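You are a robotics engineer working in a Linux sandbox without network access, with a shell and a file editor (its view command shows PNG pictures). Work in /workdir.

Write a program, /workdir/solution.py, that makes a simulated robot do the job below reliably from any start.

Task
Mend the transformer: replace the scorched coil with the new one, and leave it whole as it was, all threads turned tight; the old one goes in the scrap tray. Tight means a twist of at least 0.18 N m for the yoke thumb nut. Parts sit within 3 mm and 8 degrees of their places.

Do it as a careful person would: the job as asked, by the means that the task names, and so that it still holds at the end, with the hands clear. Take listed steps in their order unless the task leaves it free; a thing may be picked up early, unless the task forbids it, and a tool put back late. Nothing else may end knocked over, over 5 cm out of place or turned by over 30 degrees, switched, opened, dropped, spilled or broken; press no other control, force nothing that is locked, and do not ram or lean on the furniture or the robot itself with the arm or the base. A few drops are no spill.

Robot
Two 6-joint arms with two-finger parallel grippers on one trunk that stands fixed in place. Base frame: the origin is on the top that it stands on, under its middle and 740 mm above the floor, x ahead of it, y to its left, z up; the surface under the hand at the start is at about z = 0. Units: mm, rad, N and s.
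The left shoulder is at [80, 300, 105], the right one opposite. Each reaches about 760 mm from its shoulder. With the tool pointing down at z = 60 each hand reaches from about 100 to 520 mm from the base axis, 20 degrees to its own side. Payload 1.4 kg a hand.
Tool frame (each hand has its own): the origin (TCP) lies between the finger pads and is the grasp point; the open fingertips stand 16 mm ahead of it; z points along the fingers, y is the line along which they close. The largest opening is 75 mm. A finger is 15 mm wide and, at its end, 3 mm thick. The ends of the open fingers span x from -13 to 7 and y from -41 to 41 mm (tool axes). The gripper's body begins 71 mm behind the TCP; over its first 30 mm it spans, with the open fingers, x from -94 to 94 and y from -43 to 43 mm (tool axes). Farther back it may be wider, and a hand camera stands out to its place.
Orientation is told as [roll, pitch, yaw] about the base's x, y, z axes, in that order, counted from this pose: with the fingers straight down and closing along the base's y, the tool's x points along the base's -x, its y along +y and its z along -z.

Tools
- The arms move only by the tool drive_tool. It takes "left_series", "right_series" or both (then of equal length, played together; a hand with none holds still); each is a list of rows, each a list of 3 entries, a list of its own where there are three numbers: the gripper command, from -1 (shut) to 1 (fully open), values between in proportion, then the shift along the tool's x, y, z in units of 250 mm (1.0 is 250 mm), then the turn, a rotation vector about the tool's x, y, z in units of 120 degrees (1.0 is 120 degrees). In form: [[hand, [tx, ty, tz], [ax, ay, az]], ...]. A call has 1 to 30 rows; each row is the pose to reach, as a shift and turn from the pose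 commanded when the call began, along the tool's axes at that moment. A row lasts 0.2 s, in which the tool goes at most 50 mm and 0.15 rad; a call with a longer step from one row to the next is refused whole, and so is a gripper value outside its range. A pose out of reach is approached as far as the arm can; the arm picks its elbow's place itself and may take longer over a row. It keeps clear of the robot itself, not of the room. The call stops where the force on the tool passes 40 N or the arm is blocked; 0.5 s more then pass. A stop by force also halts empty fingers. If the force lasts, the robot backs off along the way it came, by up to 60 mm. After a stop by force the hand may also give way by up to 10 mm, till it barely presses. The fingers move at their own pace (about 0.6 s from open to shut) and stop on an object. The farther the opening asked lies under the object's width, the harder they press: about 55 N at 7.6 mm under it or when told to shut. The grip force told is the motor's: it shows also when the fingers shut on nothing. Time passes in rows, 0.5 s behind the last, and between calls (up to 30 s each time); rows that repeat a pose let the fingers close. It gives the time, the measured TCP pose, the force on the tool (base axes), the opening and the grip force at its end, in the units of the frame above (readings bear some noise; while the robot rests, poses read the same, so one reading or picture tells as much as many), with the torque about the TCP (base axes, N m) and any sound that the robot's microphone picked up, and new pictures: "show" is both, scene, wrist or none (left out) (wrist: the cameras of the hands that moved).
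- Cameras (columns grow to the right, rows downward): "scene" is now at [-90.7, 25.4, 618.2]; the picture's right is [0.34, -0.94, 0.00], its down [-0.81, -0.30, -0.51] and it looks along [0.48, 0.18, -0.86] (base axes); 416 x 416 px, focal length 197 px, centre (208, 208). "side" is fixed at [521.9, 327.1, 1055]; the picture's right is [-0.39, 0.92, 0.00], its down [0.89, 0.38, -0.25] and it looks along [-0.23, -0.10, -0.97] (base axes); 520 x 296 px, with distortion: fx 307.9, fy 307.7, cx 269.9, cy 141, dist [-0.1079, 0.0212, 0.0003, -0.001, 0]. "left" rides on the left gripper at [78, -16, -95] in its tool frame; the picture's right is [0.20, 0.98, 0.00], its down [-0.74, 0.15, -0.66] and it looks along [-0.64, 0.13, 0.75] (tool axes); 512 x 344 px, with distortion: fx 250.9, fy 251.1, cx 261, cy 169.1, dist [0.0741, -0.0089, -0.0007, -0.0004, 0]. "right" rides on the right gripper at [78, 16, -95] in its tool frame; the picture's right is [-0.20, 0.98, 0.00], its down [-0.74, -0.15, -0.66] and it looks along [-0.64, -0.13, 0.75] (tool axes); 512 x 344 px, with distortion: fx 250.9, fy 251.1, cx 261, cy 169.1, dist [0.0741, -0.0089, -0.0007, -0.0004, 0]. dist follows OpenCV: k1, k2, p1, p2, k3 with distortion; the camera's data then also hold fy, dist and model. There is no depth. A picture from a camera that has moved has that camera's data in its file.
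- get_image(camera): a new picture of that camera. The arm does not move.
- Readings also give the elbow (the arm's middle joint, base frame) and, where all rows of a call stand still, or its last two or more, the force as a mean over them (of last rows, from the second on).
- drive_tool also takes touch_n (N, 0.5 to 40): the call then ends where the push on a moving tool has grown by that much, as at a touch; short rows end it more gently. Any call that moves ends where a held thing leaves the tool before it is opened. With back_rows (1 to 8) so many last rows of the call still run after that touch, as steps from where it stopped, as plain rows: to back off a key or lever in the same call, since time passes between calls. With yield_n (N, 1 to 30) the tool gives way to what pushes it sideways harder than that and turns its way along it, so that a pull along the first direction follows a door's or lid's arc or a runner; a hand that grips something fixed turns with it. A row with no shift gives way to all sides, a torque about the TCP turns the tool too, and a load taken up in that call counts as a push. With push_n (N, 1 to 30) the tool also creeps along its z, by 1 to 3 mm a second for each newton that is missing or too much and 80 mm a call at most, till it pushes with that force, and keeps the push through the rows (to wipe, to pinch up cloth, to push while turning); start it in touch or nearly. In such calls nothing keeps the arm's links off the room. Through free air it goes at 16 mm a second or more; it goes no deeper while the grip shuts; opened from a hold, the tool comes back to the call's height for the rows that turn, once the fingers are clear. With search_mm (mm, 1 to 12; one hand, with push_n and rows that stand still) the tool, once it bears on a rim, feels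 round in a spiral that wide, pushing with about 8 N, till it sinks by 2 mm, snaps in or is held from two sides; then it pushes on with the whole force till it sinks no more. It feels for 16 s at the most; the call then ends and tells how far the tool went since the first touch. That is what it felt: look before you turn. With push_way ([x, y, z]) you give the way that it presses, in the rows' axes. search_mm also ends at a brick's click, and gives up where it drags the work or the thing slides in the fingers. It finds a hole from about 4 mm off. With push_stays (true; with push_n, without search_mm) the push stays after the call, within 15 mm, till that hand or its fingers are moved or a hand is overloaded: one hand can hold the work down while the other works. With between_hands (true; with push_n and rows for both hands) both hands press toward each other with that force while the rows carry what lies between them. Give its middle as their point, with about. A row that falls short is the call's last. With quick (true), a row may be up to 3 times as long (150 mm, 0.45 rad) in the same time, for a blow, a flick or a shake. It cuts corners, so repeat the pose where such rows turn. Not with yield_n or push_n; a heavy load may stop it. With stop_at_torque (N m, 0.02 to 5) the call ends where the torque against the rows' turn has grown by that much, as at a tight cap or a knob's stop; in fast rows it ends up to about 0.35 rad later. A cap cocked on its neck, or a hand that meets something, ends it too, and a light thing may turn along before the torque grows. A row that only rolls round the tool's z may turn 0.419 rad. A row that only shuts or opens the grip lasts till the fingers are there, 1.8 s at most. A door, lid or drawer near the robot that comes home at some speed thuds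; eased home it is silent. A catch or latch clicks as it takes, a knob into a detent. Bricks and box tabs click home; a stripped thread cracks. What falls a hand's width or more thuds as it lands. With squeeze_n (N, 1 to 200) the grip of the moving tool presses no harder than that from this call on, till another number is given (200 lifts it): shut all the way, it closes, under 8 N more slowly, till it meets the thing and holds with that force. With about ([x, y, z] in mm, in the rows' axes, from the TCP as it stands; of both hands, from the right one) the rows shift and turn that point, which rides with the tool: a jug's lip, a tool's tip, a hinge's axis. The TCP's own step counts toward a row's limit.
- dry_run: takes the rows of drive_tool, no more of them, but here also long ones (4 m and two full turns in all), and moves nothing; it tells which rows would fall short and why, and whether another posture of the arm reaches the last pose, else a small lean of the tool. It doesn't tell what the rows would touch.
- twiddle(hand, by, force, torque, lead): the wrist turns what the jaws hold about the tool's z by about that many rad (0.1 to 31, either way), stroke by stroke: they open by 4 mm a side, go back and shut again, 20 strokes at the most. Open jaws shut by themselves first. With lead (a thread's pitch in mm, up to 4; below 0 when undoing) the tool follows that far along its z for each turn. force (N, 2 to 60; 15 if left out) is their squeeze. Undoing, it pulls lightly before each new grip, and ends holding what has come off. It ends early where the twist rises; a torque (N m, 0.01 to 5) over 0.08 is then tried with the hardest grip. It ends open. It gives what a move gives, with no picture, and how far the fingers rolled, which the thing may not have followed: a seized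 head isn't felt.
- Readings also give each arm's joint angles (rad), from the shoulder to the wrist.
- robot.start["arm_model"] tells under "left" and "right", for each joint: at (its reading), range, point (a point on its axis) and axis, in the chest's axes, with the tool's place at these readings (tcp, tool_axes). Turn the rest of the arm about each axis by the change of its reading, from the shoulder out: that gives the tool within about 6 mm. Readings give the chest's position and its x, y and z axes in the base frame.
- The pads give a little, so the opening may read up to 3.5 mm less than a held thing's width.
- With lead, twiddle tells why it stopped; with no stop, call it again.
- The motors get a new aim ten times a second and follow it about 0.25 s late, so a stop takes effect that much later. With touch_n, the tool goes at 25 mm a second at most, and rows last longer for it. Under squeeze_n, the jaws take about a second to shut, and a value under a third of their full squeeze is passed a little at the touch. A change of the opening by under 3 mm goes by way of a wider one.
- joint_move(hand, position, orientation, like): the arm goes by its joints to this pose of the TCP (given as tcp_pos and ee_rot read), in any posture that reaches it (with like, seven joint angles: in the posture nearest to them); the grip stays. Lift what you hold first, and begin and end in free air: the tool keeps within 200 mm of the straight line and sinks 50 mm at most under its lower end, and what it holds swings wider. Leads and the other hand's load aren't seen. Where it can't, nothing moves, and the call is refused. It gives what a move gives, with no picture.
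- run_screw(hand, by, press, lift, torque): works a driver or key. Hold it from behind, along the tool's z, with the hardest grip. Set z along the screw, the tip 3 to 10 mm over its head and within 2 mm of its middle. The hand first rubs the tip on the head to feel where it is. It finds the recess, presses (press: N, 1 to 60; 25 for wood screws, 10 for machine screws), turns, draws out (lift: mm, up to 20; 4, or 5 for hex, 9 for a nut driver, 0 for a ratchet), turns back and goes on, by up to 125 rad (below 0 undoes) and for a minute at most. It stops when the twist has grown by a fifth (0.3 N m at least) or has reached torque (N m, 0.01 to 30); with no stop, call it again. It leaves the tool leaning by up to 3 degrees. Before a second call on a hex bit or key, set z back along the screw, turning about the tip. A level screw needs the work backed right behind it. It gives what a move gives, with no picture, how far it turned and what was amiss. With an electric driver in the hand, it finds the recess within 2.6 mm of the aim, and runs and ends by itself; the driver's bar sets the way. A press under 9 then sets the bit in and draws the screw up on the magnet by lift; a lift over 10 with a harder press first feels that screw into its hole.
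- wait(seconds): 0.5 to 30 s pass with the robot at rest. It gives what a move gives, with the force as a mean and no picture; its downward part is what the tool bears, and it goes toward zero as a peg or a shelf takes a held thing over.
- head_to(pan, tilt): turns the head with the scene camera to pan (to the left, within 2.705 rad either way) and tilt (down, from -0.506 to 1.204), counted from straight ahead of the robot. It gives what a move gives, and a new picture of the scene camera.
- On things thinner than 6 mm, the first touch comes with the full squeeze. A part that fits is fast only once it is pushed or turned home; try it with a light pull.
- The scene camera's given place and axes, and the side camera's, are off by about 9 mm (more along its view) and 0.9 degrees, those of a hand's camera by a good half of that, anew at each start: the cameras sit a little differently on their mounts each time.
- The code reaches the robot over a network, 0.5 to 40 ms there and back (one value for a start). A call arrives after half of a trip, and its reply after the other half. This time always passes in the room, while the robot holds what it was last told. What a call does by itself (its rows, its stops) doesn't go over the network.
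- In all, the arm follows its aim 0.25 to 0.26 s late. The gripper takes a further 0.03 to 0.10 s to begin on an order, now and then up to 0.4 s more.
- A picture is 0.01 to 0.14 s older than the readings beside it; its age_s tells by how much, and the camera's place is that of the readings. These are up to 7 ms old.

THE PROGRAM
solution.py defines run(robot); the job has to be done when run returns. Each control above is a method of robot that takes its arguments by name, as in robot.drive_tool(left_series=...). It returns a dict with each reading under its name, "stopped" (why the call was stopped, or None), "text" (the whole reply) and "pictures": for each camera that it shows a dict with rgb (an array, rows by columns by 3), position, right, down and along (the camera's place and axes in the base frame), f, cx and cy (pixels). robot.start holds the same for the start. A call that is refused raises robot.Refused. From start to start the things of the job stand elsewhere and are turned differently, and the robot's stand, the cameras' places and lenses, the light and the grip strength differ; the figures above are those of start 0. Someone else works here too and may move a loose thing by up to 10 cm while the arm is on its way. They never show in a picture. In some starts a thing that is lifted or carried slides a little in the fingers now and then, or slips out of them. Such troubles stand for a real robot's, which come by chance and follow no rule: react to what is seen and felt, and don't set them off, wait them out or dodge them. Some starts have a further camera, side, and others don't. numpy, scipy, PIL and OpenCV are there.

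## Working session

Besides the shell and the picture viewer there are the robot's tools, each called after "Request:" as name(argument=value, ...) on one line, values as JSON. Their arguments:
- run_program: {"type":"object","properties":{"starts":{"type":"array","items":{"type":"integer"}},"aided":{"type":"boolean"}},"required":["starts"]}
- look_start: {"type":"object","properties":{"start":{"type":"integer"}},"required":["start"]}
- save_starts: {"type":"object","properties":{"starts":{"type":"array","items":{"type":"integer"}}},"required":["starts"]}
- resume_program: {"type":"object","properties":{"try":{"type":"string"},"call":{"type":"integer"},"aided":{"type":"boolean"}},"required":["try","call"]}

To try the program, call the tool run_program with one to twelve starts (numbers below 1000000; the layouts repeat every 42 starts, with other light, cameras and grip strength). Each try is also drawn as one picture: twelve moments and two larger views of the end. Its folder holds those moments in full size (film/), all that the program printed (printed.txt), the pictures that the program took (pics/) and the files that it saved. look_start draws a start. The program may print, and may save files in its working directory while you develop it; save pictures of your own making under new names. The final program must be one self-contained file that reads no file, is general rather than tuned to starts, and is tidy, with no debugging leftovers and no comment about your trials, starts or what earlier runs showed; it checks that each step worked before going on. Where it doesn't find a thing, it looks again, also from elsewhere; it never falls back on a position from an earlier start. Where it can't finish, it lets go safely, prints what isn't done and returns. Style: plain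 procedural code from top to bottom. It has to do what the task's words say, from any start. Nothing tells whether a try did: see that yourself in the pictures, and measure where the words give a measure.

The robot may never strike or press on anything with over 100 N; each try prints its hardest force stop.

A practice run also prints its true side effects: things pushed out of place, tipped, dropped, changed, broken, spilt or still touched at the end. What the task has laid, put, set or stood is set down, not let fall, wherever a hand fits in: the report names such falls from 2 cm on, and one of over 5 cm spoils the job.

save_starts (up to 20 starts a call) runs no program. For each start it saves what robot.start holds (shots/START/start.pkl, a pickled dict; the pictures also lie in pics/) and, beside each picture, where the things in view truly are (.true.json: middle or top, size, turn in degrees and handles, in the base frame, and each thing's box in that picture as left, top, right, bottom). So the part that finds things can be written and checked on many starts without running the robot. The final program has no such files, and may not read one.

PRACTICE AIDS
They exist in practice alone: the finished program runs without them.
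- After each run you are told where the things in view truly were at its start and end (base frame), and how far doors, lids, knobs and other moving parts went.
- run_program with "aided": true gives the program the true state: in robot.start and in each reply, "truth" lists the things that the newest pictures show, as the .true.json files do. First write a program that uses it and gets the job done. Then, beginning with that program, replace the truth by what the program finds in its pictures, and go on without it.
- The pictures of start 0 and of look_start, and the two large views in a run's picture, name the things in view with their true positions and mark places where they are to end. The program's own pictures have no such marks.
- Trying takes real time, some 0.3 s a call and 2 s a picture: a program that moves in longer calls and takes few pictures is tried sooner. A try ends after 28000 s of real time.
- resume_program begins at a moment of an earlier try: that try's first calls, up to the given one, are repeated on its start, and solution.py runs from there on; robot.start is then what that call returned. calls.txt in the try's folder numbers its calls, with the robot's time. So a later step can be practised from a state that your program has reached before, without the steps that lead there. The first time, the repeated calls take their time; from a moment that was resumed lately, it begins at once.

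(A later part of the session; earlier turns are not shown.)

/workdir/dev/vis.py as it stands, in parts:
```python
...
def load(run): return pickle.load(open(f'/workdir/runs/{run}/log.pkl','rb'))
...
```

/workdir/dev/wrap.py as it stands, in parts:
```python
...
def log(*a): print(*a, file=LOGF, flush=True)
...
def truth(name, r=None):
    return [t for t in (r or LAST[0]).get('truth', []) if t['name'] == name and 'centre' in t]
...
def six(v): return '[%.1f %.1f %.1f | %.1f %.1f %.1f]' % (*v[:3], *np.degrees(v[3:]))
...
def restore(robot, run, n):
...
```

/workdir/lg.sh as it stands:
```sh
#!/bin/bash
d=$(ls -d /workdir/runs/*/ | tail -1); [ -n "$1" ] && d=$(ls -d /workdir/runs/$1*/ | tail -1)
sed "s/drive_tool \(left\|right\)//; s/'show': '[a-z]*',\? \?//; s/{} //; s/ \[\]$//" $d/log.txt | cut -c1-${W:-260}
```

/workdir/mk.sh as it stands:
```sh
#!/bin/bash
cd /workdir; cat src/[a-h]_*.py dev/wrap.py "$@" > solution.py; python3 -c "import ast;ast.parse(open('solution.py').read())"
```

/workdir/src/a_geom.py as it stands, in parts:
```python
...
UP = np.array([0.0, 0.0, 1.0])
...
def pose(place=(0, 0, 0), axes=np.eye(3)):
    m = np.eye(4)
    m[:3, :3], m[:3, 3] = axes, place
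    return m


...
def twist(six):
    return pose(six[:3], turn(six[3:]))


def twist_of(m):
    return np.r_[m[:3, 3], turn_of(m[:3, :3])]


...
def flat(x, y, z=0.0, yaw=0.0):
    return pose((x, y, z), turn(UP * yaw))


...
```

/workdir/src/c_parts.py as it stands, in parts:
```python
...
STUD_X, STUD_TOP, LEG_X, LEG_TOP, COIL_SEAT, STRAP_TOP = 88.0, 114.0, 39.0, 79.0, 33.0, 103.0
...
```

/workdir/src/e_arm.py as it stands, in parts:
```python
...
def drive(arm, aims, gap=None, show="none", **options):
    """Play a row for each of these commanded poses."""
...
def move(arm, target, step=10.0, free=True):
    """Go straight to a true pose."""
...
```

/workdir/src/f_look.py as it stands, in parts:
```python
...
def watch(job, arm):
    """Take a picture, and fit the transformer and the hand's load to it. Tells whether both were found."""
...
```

View /workdir/dev/m.png

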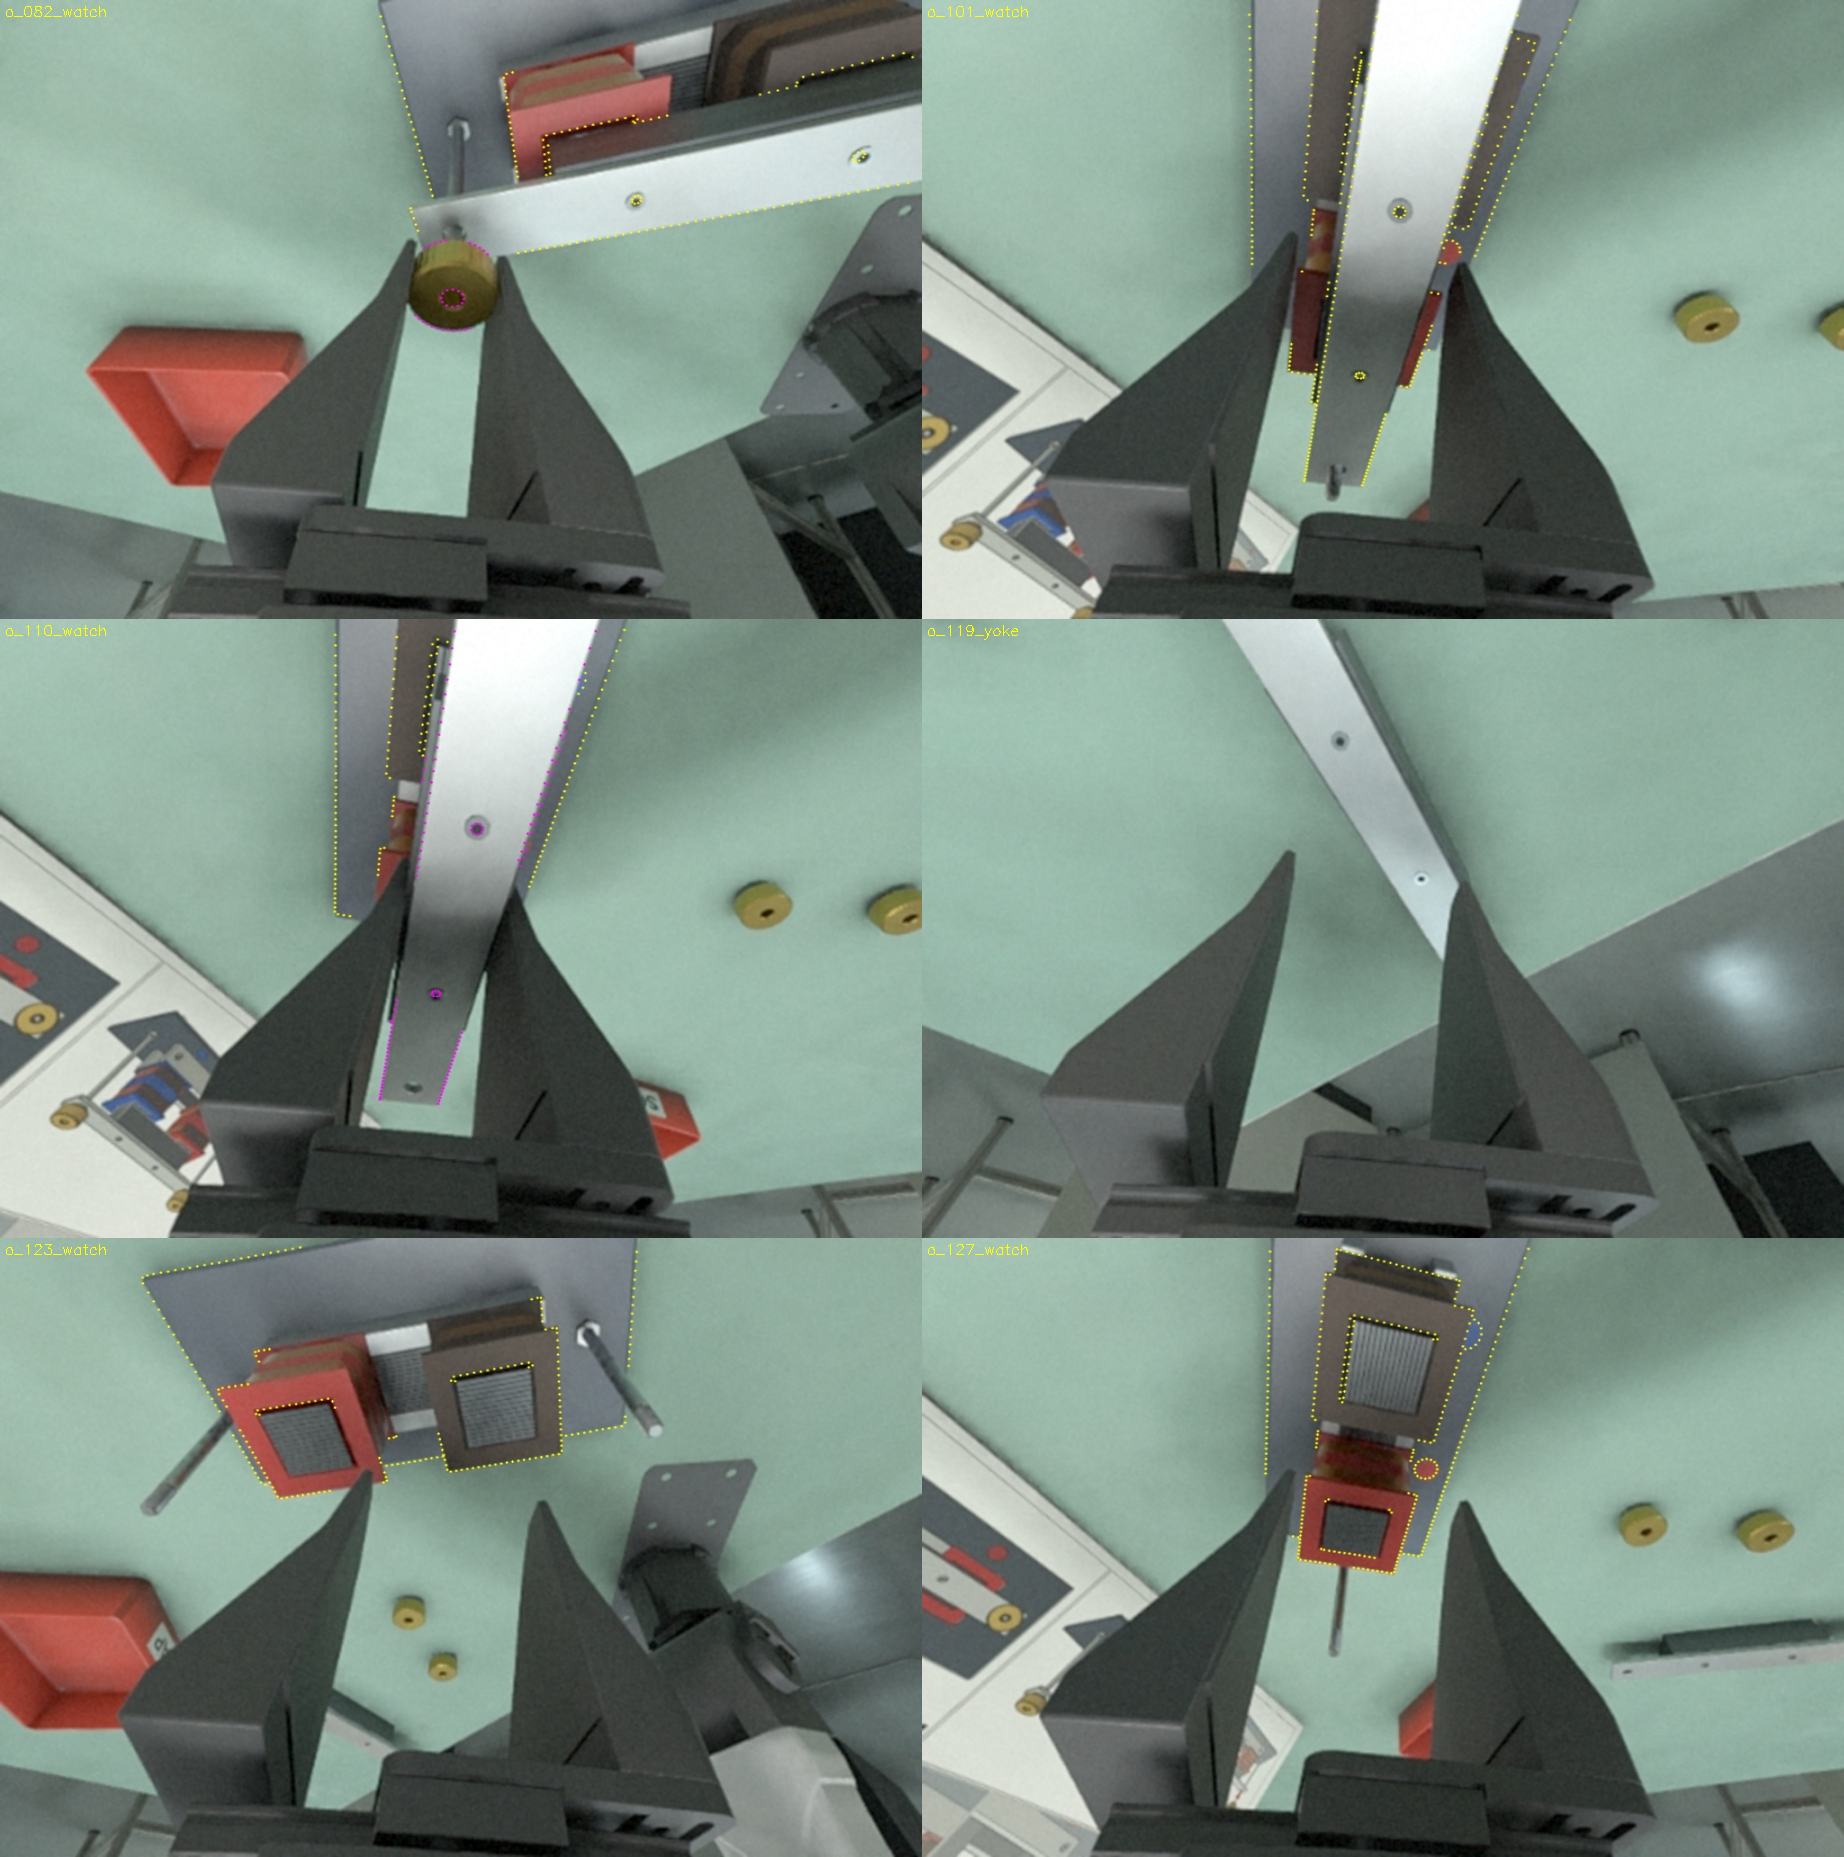

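```bash
cd /workdir
cat > dev/x7.py <<'E'
def main(robot):
    t0 = time.time()
    job, arm, P = restore(robot, '015_start0', 110)
    L = arm['load']
    def at(up, d): return job['core'] @ flat(d[0] - 1.3, d[1] - 1.0, LEG_TOP + up, np.radians(d[2])) @ inv(L['in_hand'])
    def state(tag):
        e = twist_of(inv(job['core'] @ pose(UP * LEG_TOP)) @ arm['pose'] @ L['in_hand'])
        log(tag, six(e), [(t['centre'], t['yaw'], t['tilt']) for t in truth('core yoke') + truth('transformer core')])
        return e
    for d in ((0, 0, 0), (0, 1, 0), (1.5, 0, 0), (0, 0, 0.7), (-2, 2, 0), (2, -1, 1.2)):
        log('=====', d)
        move(arm, at(21, d), 4, free=False); move(arm, at(18, d)); watch(job, arm); move(arm, at(18, d)); state('above')
        move(arm, at(7, d), 2, free=False)
        e = state('pressed')
        if e[2] > 10:
            watch(job, arm)
            drive(arm, [arm['aim']] * 3, push_n=6, search_mm=4); e = state('searched')
            watch(job, arm)
        if e[2] > 10:
            A = arm['aim']
            drive(arm, [A @ twist([0, 0, 0, 0, 0, 0.05 * np.sin(k / 28 * 2 * np.pi)]) for k in range(1, 29)], push_n=5); e = state('swung')
            watch(job, arm)
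    log('real', time.time() - t0)
E
./mk.sh dev/x0.py dev/x7.py
```

```text
(no output)
```

Request:
resume_program(try="015_start0", call=110, aided=true)

```text
start 0: the program ran to its end; ended at 324 s after 41 calls; force stops 0; side effects: tu yoke is still touched; picture: runs/016_start0/film.png
truly, at the start (base frame, mm): transformer core middle [233.0, 127.0, 57.0], turned -173.0 degrees; red transformer coil middle [271.0, 132.0, 55.0], turned -173.0 degrees; new coil middle [160.0, -68.0, 22.0], turned 10.0 degrees; core yoke middle [233.0, 127.0, 91.0], turned -173.0 degrees; yoke thumb nut middle [320.0, 138.0, 111.0], turned -173.0 degrees; yoke thumb nut middle [145.0, 116.0, 111.0], turned -173.0 degrees; scorched coil middle [194.0, 122.0, 55.0], turned -173.0 degrees; scrap tray top [512.0, 339.0, 4.0], turned -98.0 degrees; scrap tray middle [512.0, 339.0, 20.0], turned -98.0 degrees; marker pen middle [156.0, -453.0, 9.0], turned -155.0 degrees; leaflet middle [515.0, -43.0, 133.0], turned -138.0 degrees
truly, at the end (base frame, mm): transformer core middle [233.0, 127.0, 57.0], turned -173.0 degrees; red transformer coil middle [271.0, 132.0, 55.0], turned -173.0 degrees; new coil middle [160.0, -68.0, 22.0], turned 10.0 degrees; core yoke middle [231.0, 126.0, 100.0], turned -172.0 degrees; yoke thumb nut middle [260.0, 322.0, 8.0], turned -73.0 degrees; yoke thumb nut middle [240.0, 397.0, 8.0], turned -13.0 degrees; scorched coil middle [194.0, 122.0, 55.0], turned -173.0 degrees; scrap tray top [512.0, 339.0, 4.0], turned -98.0 degrees; marker pen middle [156.0, -453.0, 9.0], turned -155.0 degrees; leaflet middle [515.0, -43.0, 133.0], turned -138.0 degrees; scrap tray middle [512.0, 339.0, 20.0], turned -98.0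 degrees
```

```bash
cd /workdir; W=400 ./lg.sh | grep -v '^#[0-9]*  [0-9]* t' | grep -v "^  core"
```

```text
===== (0, 0, 0)
  load 0.8 in hand [-0.1 0.3 -1.2 | 0.1 0.0 0.1] on core [-1.0 -1.5 96.0 | -0.2 0.3 -0.1]
above [-1.6 -2.1 16.7 | -0.3 0.3 0.1] [([234.0, 129.0, 108.0], -173.0, 1), ([233.0, 127.0, 57.0], -173.0, 0)]
pressed [-1.0 -0.3 6.2 | -0.3 -0.3 -0.0] [([233.0, 127.0, 97.0], -173.0, 2), ([233.0, 127.0, 57.0], -173.0, 0)]
===== (0, 1, 0)
  load 0.8 in hand [-0.1 0.3 -1.2 | 0.1 0.0 0.1] on core [-2.9 2.0 95.4 | 0.0 0.2 -0.0]
above [-1.1 -0.5 17.3 | -0.3 -0.2 -0.0] [([234.0, 127.0, 108.0], -173.0, 1), ([233.0, 127.0, 57.0], -173.0, 0)]
pressed [-0.3 -0.2 6.6 | -0.3 -0.2 0.1] [([233.0, 128.0, 98.0], -173.0, 1), ([233.0, 127.0, 57.0], -173.0, 0)]
===== (1.5, 0, 0)
  load 0.8 in hand [-0.0 0.4 -1.2 | 0.1 0.1 0.1] on core [-0.3 -1.3 95.8 | -0.0 -0.0 0.1]
above [0.6 -2.2 17.8 | -0.3 -0.2 0.1] [([232.0, 129.0, 109.0], -173.0, 1), ([233.0, 127.0, 57.0], -173.0, 0)]
pressed [-0.1 0.0 8.6 | 0.1 0.2 0.1] [([233.0, 128.0, 100.0], -173.0, 1), ([233.0, 127.0, 57.0], -173.0, 0)]
===== (0, 0, 0.7)
  load 0.81 in hand [-0.1 0.4 -1.1 | 0.1 0.0 0.1] on core [-1.5 -1.2 95.1 | -0.0 0.2 0.6]
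above [-0.7 -1.9 18.5 | -0.2 0.1 0.6] [([233.0, 128.0, 110.0], -172.0, 1), ([233.0, 127.0, 57.0], -173.0, 0)]
pressed [-3.1 0.1 14.6 | 0.4 0.7 0.7] [([235.0, 127.0, 106.0], -172.0, 0), ([233.0, 127.0, 57.0], -173.0, 0)]
  load 0.79 in hand [0.0 0.4 -1.1 | 0.1 -0.7 0.1] on core [-3.3 -0.3 94.0 | 0.3 1.3 0.6]
#132  3 {'push_n': 6, 'search_mm': 4} t 268.2 p [235.2, 127.5, 98.9] [-0.005, 0.007, 0.098] F [-1.0, 0.4, -1.3] T [0.05, 0.19, 0.01] gap 27.7 55.4 ['the left tool went since the first touch: [-1.8, -0.1, -14.4]', 'stopped in row 3 (left hand): it sank and bears again, or is held from two sides; the commanded pose is now the measured one']
searched [-0.8 -0.2 0.5 | 0.8 0.6 0.5] [([233.0, 127.0, 92.0], -172.0, 1), ([233.0, 127.0, 57.0], -173.0, 0)]
  load 0.74 in hand [0.3 0.4 -1.0 | 0.2 -1.7 0.1] on core [-1.7 -0.3 79.6 | 1.1 1.6 0.5]
===== (-2, 2, 0)
  load 0.79 in hand [0.4 0.4 0.4 | 0.2 -2.4 0.1] on core [-5.5 3.3 96.7 | 0.3 1.1 0.3]
above [-4.1 1.4 17.4 | -0.4 0.1 0.0] [([236.0, 125.0, 109.0], -173.0, 1), ([233.0, 127.0, 57.0], -173.0, 0)]
pressed [-6.0 2.3 14.8 | 0.7 1.1 -0.2] [([237.0, 125.0, 106.0], -173.0, 1), ([233.0, 127.0, 57.0], -173.0, 0)]
  load 0.77 in hand [0.3 0.4 0.5 | 0.3 -2.7 0.1] on core [-5.2 3.0 93.9 | 0.7 1.2 -0.5]
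#140  3 {'push_n': 6, 'search_mm': 4} t 294.5 p [240.7, 127.2, 114.7] [-0.03, 0.051, 0.071] F [0.6, -2.2, 3.4] T [0.09, -0.28, -0.01] gap 27.7 54.4 ['the left tool went since the first touch: [0.2, 1.3, 0.2]']
searched [-5.9 2.1 14.6 | 2.4 -0.0 -1.0] [([237.0, 126.0, 106.0], -174.0, 2), ([233.0, 127.0, 57.0], -173.0, 0)]
  load 0.74 in hand [0.5 0.4 0.6 | 0.3 -3.8 0.2] on core [-5.2 2.4 94.0 | 2.5 0.9 -0.9]
#142  28 {'push_n': 5} t 301.7 p [241.2, 128.3, 114.5] [-0.025, 0.051, 0.094] F [-1.3, -0.7, 2.8] T [0.0, -0.08, 0.04] gap 27.7 54.7
swung [-5.8 1.4 14.8 | 2.3 0.9 0.4] [([238.0, 127.0, 106.0], -172.0, 2), ([233.0, 127.0, 57.0], -173.0, 0)]
  load 0.78 in hand [0.5 0.4 0.6 | 0.3 -4.1 0.2] on core [-5.0 1.1 93.8 | 2.4 1.1 0.4]
===== (2, -1, 1.2)
  load 0.75 in hand [0.3 0.4 0.9 | 0.4 -4.2 0.2] on core [-11.8 -7.0 94.5 | 0.4 0.7 1.2]
above [-7.1 -4.9 15.5 | 0.1 0.7 1.5] [([239.0, 132.0, 107.0], -171.0, 1), ([233.0, 127.0, 57.0], -173.0, 0)]
pressed [-5.2 -3.4 14.0 | 1.1 1.2 1.6] [([237.0, 131.0, 106.0], -171.0, 1), ([233.0, 127.0, 57.0], -173.0, 0)]
  load 0.77 in hand [0.4 0.4 0.8 | 0.4 -4.3 0.2] on core [-5.2 -4.0 93.7 | 1.0 1.2 1.7]
#150  3 {'push_n': 6, 'search_mm': 4} t 323.6 p [233.3, 126.7, 108.0] [-0.006, 0.133, 0.105] F [0.1, 0.1, 0.9] T [-0.02, 0.15, 0.02] gap 27.7 54.8 ['the left tool went since the first touch: [-4.6, -5.3, -6.9]', 'stopped in row 3 (left hand): it sank and bears again, or is held from two sides; the commanded pose is now the measured one']
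searched [1.3 0.3 8.2 | 1.2 -3.1 1.2] [([231.0, 126.0, 100.0], -172.0, 5), ([233.0, 127.0, 57.0], -173.0, 0)]
  load 0.79 in hand [0.4 0.4 0.7 | 0.4 -4.2 0.2] on core [1.2 0.9 86.7 | 1.3 -3.3 1.1]
real 160.50407099723816
```

```bash
cd /workdir
cat > dev/z.py <<'E'
import pickle,cv2,numpy as np
def pic(run,n):
    for l in pickle.load(open(f'/workdir/runs/{run}/log.pkl','rb')):
        if l['n']==n: return l['r']['pictures']['left']['rgb']
ims=[]
for run,n,x,y in (('010_start0',15,252,150),('010_start0',88,252,150),('015_start0',82,252,135),('015_start0',101,232,262),('015_start0',123,345,85),('015_start0',123,90,125),('015_start0',127,300,160),('015_start0',110,232,250)):
    a=pic(run,n)[y-40:y+40,x-40:x+40,::-1]
    ims.append(cv2.resize((255*(a/255.)**.7).astype(np.uint8),None,fx=5,fy=5,interpolation=cv2.INTER_CUBIC))
cv2.imwrite('dev/m.png',np.vstack([np.hstack(ims[:4]),np.hstack(ims[4:])]))
E
python3 dev/z.py
```

```text
(no output)
```

View /workdir/dev/m.png

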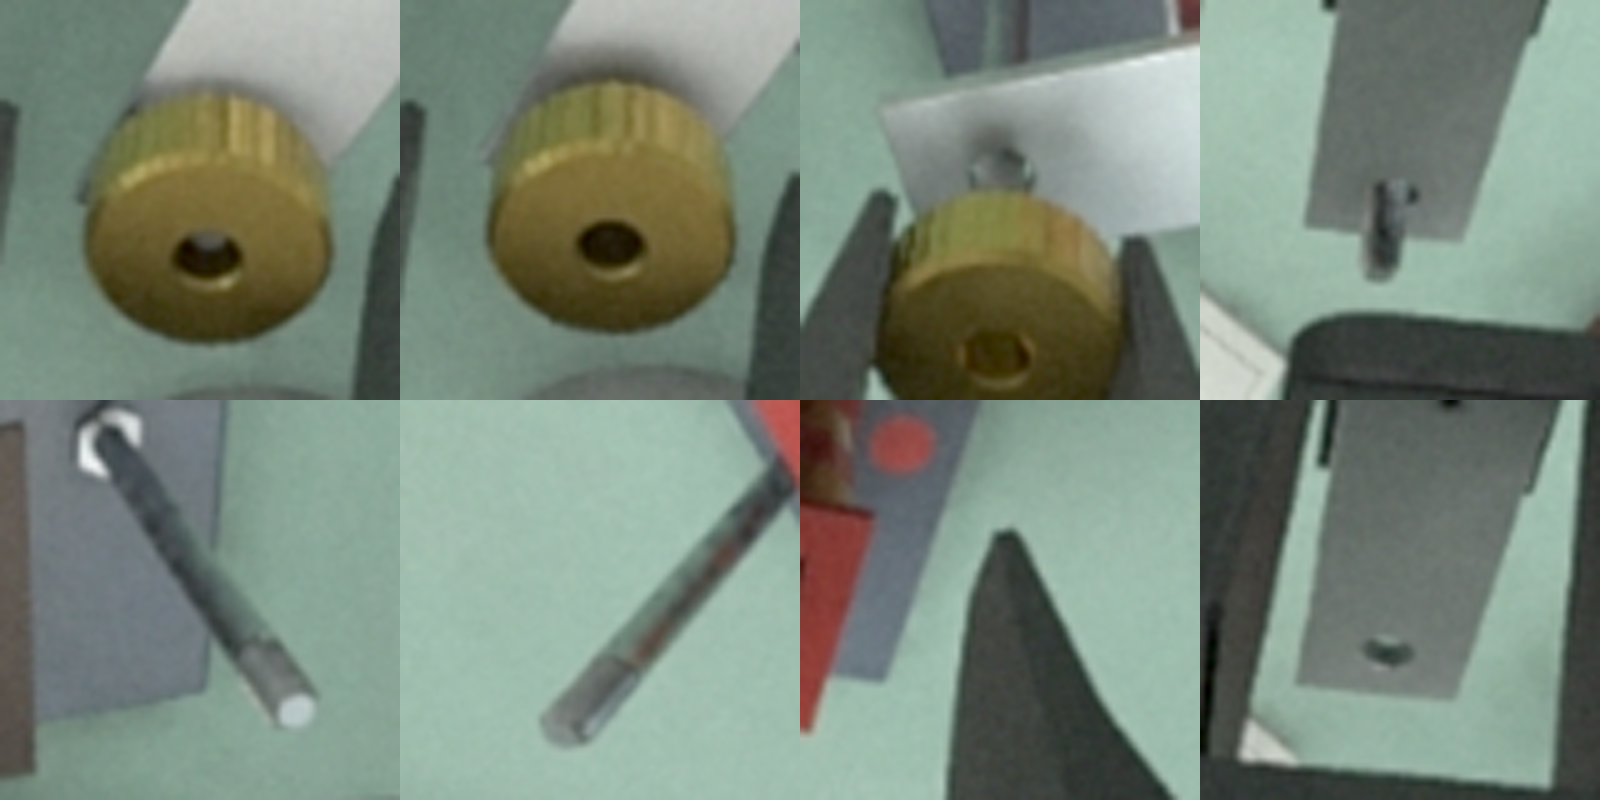

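```bash
cd /workdir && ls && wc -l src/* dev/*.py && cat mk.sh lg.sh
```

```text
dev
lg.sh
mk.sh
old
pics
runs
shots
solution.py
src
start0
   65 src/a_geom.py
   40 src/b_shapes.py
   78 src/c_parts.py
  181 src/d_vision.py
  209 src/e_arm.py
   77 src/f_look.py
   79 src/g_work.py
   16 dev/e2.py
   23 dev/e3.py
   11 dev/grid.py
   35 dev/kin.py
   19 dev/lay.py
   14 dev/mont.py
   18 dev/plan_view.py
   14 dev/summ.py
   19 dev/t1.py
    9 dev/t2.py
   20 dev/t3.py
   17 dev/t4.py
   52 dev/t5.py
   24 dev/t6.py
   33 dev/t7.py
   13 dev/t8.py
   69 dev/v0.py
   43 dev/vis.py
   61 dev/wrap.py
   24 dev/x0.py
   47 dev/x1.py
   33 dev/x2.py
   41 dev/x3.py
   32 dev/x4.py
   52 dev/x5.py
   33 dev/x6.py
   23 dev/x7.py
   68 dev/xlib.py
    9 dev/z.py
 1601 total
#!/bin/bash
cd /workdir; cat src/[a-h]_*.py dev/wrap.py "$@" > solution.py; python3 -c "import ast;ast.parse(open('solution.py').read())"
#!/bin/bash
d=$(ls -d /workdir/runs/*/ | tail -1); [ -n "$1" ] && d=$(ls -d /workdir/runs/$1*/ | tail -1)
sed "s/drive_tool \(left\|right\)//; s/'show': '[a-z]*',\? \?//; s/{} //; s/ \[\]$//" $d/log.txt | cut -c1-${W:-260}
```

```bash
cd /workdir && cat src/a_*.py src/b_*.py src/c_*.py
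```

```text
from functools import lru_cache

import cv2
import numpy as np
from numpy.linalg import inv, norm
from scipy.optimize import least_squares
from scipy.spatial import ConvexHull
from scipy.spatial.transform import Rotation

UP = np.array([0.0, 0.0, 1.0])
DOWN_AXES = np.diag([-1.0, 1.0, -1.0])
RANDOM = np.random.default_rng(0)


# ---------------------------------------------------------------- poses (4 x 4 matrices, mm)

def pose(place=(0, 0, 0), axes=np.eye(3)):
    m = np.eye(4)
    m[:3, :3], m[:3, 3] = axes, place
    return m


def turn(vector):
    return cv2.Rodrigues(np.array(vector, float))[0]


def turn_of(axes):
    return Rotation.from_matrix(axes).as_rotvec()


def twist(six):
    return pose(six[:3], turn(six[3:]))


def twist_of(m):
    return np.r_[m[:3, 3], turn_of(m[:3, :3])]


def adjoint(m):
    """Changes twists from the axes of the pose `m` to the axes in which `m` is given."""
    return np.block([[m[:3, :3], np.cross(m[:3, 3], m[:3, :3].T).T], [np.zeros((3, 3)), m[:3, :3]]])


def flat(x, y, z=0.0, yaw=0.0):
    return pose((x, y, z), turn(UP * yaw))


def yaw_of(m):
    return np.arctan2(m[1, 0] - m[0, 1], m[0, 0] + m[1, 1])


def lean_of(m):
    return np.arccos(np.clip(m[2, 2], -1, 1))


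def carry(m, points):
    return points @ m[:3, :3].T + m[:3, 3]


def heading(angle):
    return np.array([np.cos(angle), np.sin(angle), 0.0])


def wrap(angle, period=2 * np.pi):
    return (angle + period / 2) % period - period / 2


# ---------------------------------------------------------------- shapes, built from convex solids

BENCH, PLATE, BRASS, RED, BLUE, BROWN, COPPER, IRON, STEEL, FINGER, HOLE, OTHER = range(12)


def solid(corners, paint, step=2.5):
    """A convex solid: its face planes, and points along its edges with the two faces that meet there."""
    corners = np.array(corners, float)
    hull = ConvexHull(corners)
    edges = []
    for i, beside in enumerate(hull.neighbors):
        for k, j in enumerate(beside):
            one, other = hull.equations[i, :3], hull.equations[j, :3]
            a, b = corners[np.delete(hull.simplices[i], k)]
            if i < j and one @ other < 0.9999 and norm(b - a) > 0.3:
                count = max(1, round(norm(b - a) / step))
                edges += [np.r_[a + (b - a) * (n + 0.5) / count, (b - a) / norm(b - a), one, other]
                          for n in range(count)]
    return np.unique(hull.equations.round(5), axis=0), np.array(edges), paint


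def box(x, y, half_x, half_y, low, high, paint, step=2.5):
    return solid([(x + i * half_x, y + j * half_y, z) for i in (-1, 1) for j in (-1, 1) for z in (low, high)],
                 paint, step)


def drum(x, y, radius, low, high, paint, sides=16):
    radius /= np.cos(np.pi / sides) ** (2 / 3)
    return solid([heading(2 * np.pi * k / sides) * radius + (x, y, z) for k in range(sides) for z in (low, high)],
                 paint, 2.0)


def shape(solids):
    return {"planes": np.vstack([s[0] for s in solids]),
            "first": np.cumsum([0] + [len(s[0]) for s in solids[:-1]]),
            "edges": np.vstack([s[1] for s in solids]),
            "owner": np.concatenate([np.full(len(s[1]), i) for i, s in enumerate(solids)]),
            "paints": np.array([s[2] for s in solids])}
# Each paint's brightness, redness and blueness relative to the bench: middle and spread.
PAINT_TONES = [((-0.05, 0.0, 0.0), (0.25, 0.035, 0.03)),
               ((-0.56, 0.14, 0.19), (0.27, 0.05, 0.06)),
               ((-0.45, 0.36, -0.6), (0.4, 0.1, 0.17)),
               ((-0.8, 1.15, 0.04), (0.35, 0.25, 0.1)),
               ((-0.65, -0.28, 0.72), (0.35, 0.2, 0.17)),
               ((-1.22, 0.31, 0.04), (0.35, 0.07, 0.06)),
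               ((-0.85, 0.7, -0.4), (0.35, 0.17, 0.2)),
               ((-1.0, 0.13, 0.06), (0.3, 0.08, 0.05)),
               ((-0.12, 0.19, 0.09), (0.35, 0.045, 0.04)),
               ((-1.17, 0.13, 0.04), (0.25, 0.055, 0.04)),
               ((-1.85, 0.3, -0.1), (0.5, 0.2, 0.35)),
               ((-0.5, 0.3, 0.1), (0.9, 0.6, 0.6))]

# The transformer's own axes: x along its plate toward the scorched coil, z up from the bench.
STUD_X, STUD_TOP, LEG_X, LEG_TOP, COIL_SEAT, STRAP_TOP = 88.0, 114.0, 39.0, 79.0, 33.0, 103.0
COIL_HEIGHT, NUT_HEIGHT, YOKE_HEIGHT = 44.0, 16.0, 24.0

# A finger from its tip back: z, its near and far x, its inner and outer y beyond half the opening.
FINGER_RINGS = [(13.8, 6.7, -3.8, -0.15, 2.45), (4, 7.4, -12.8, -0.2, 3.8), (-13.3, 7.3, -27.4, 0.4, 6.9),
                (-32, 8, -44, 1.5, 13.9), (-50.5, 8, -52, 1.5, 23.5), (-62, 8, -52, 2.5, 24.5)]


def coil_solids(x, low, paint):
    top = low + COIL_HEIGHT
    winding = [(x + i * a, j * b, z) for a, b in ((23, 17), (17, 23)) for i in (-1, 1) for j in (-1, 1)
               for z in (low + 2, top - 2)]
    return [box(x, 0, 25, 25, low, low + 2, paint), box(x, 0, 25, 25, top - 2, top, paint),
            solid(winding, OTHER, 30), box(x, 0, 15.5, 15.5, top, top + 0.1, HOLE)]


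def nut_solids(x, low):
    top = low + NUT_HEIGHT
    return [drum(x, 0, 13, low + 5.5, top, BRASS, 24), drum(x, 0, 7, low, low + 5.5, BRASS, 8),
            drum(x, 0, 3.3, top, top + 0.1, HOLE, 12)]


def yoke_solids(low):
    top = low + YOKE_HEIGHT
    return ([box(0, 0, 100, 12, top - 0.4, top, STEEL), box(0, 0, 100, 12, top - 4, top - 0.4, OTHER, 30),
             box(0, 0, 53.2, 14, low, top - 4, IRON)] + [drum(x, 0, 1.4, top, top + 0.1, HOLE, 8) for x in (-30, 30)])


@lru_cache
def transformer(coil=BROWN, yoke=True, nuts=(-1, 1)):
    """The transformer with the coil of that paint (or None), with or without its yoke, and with these nuts."""
    solids = [box(0, 0, 110, 55, 0, 8.5, PLATE, 3.5), box(0, 0, 58, 25, 8.5, COIL_SEAT, OTHER, 30)]
    for side, paint in ((-1, RED), (1, BLUE)):
        solids += [drum(side * LEG_X, -40, 7, 8.5, 8.6, paint), drum(side * STUD_X, 0, 3, 8.5, STUD_TOP, OTHER, 8),
                   box(side * LEG_X, 0, 14, 14, COIL_SEAT, LEG_TOP, IRON)]
    solids += coil_solids(-LEG_X, COIL_SEAT, RED)
    if coil is not None:
        solids += coil_solids(LEG_X, COIL_SEAT, coil)
    if yoke:
        solids += yoke_solids(LEG_TOP)
    for side in nuts:
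        solids += nut_solids(side * STUD_X, STRAP_TOP)
    return shape(solids)


@lru_cache
def fingers(gap, grow=0.0):
    """The gripper in its tool frame; grown, it serves as a mask."""
    solids = []
    for side in (-1, 1):
        rings = [[(x, side * (gap / 2 + y), z + grow) for x in (near + grow, far - grow)
                  for y in (inner - grow, outer + grow)] for z, near, far, inner, outer in FINGER_RINGS]
        solids += [solid(rings[k] + rings[k + 1], OTHER if grow or k > 2 else FINGER, 1.5) for k in range(5)]
    return shape(solids + [box(-13, gap / 2 - 8, 17 + grow, 33 + grow, -75, -61 + grow, OTHER, 30),
                           box(-13, 0, 14, 50, -90, -68 + grow, OTHER, 30)])


NUT = shape(nut_solids(0, 0))
YOKE = shape(yoke_solids(0))
NEW_COIL = shape(coil_solids(0, 0, BLUE))
OLD_COIL = shape(coil_solids(0, 0, BROWN))
```

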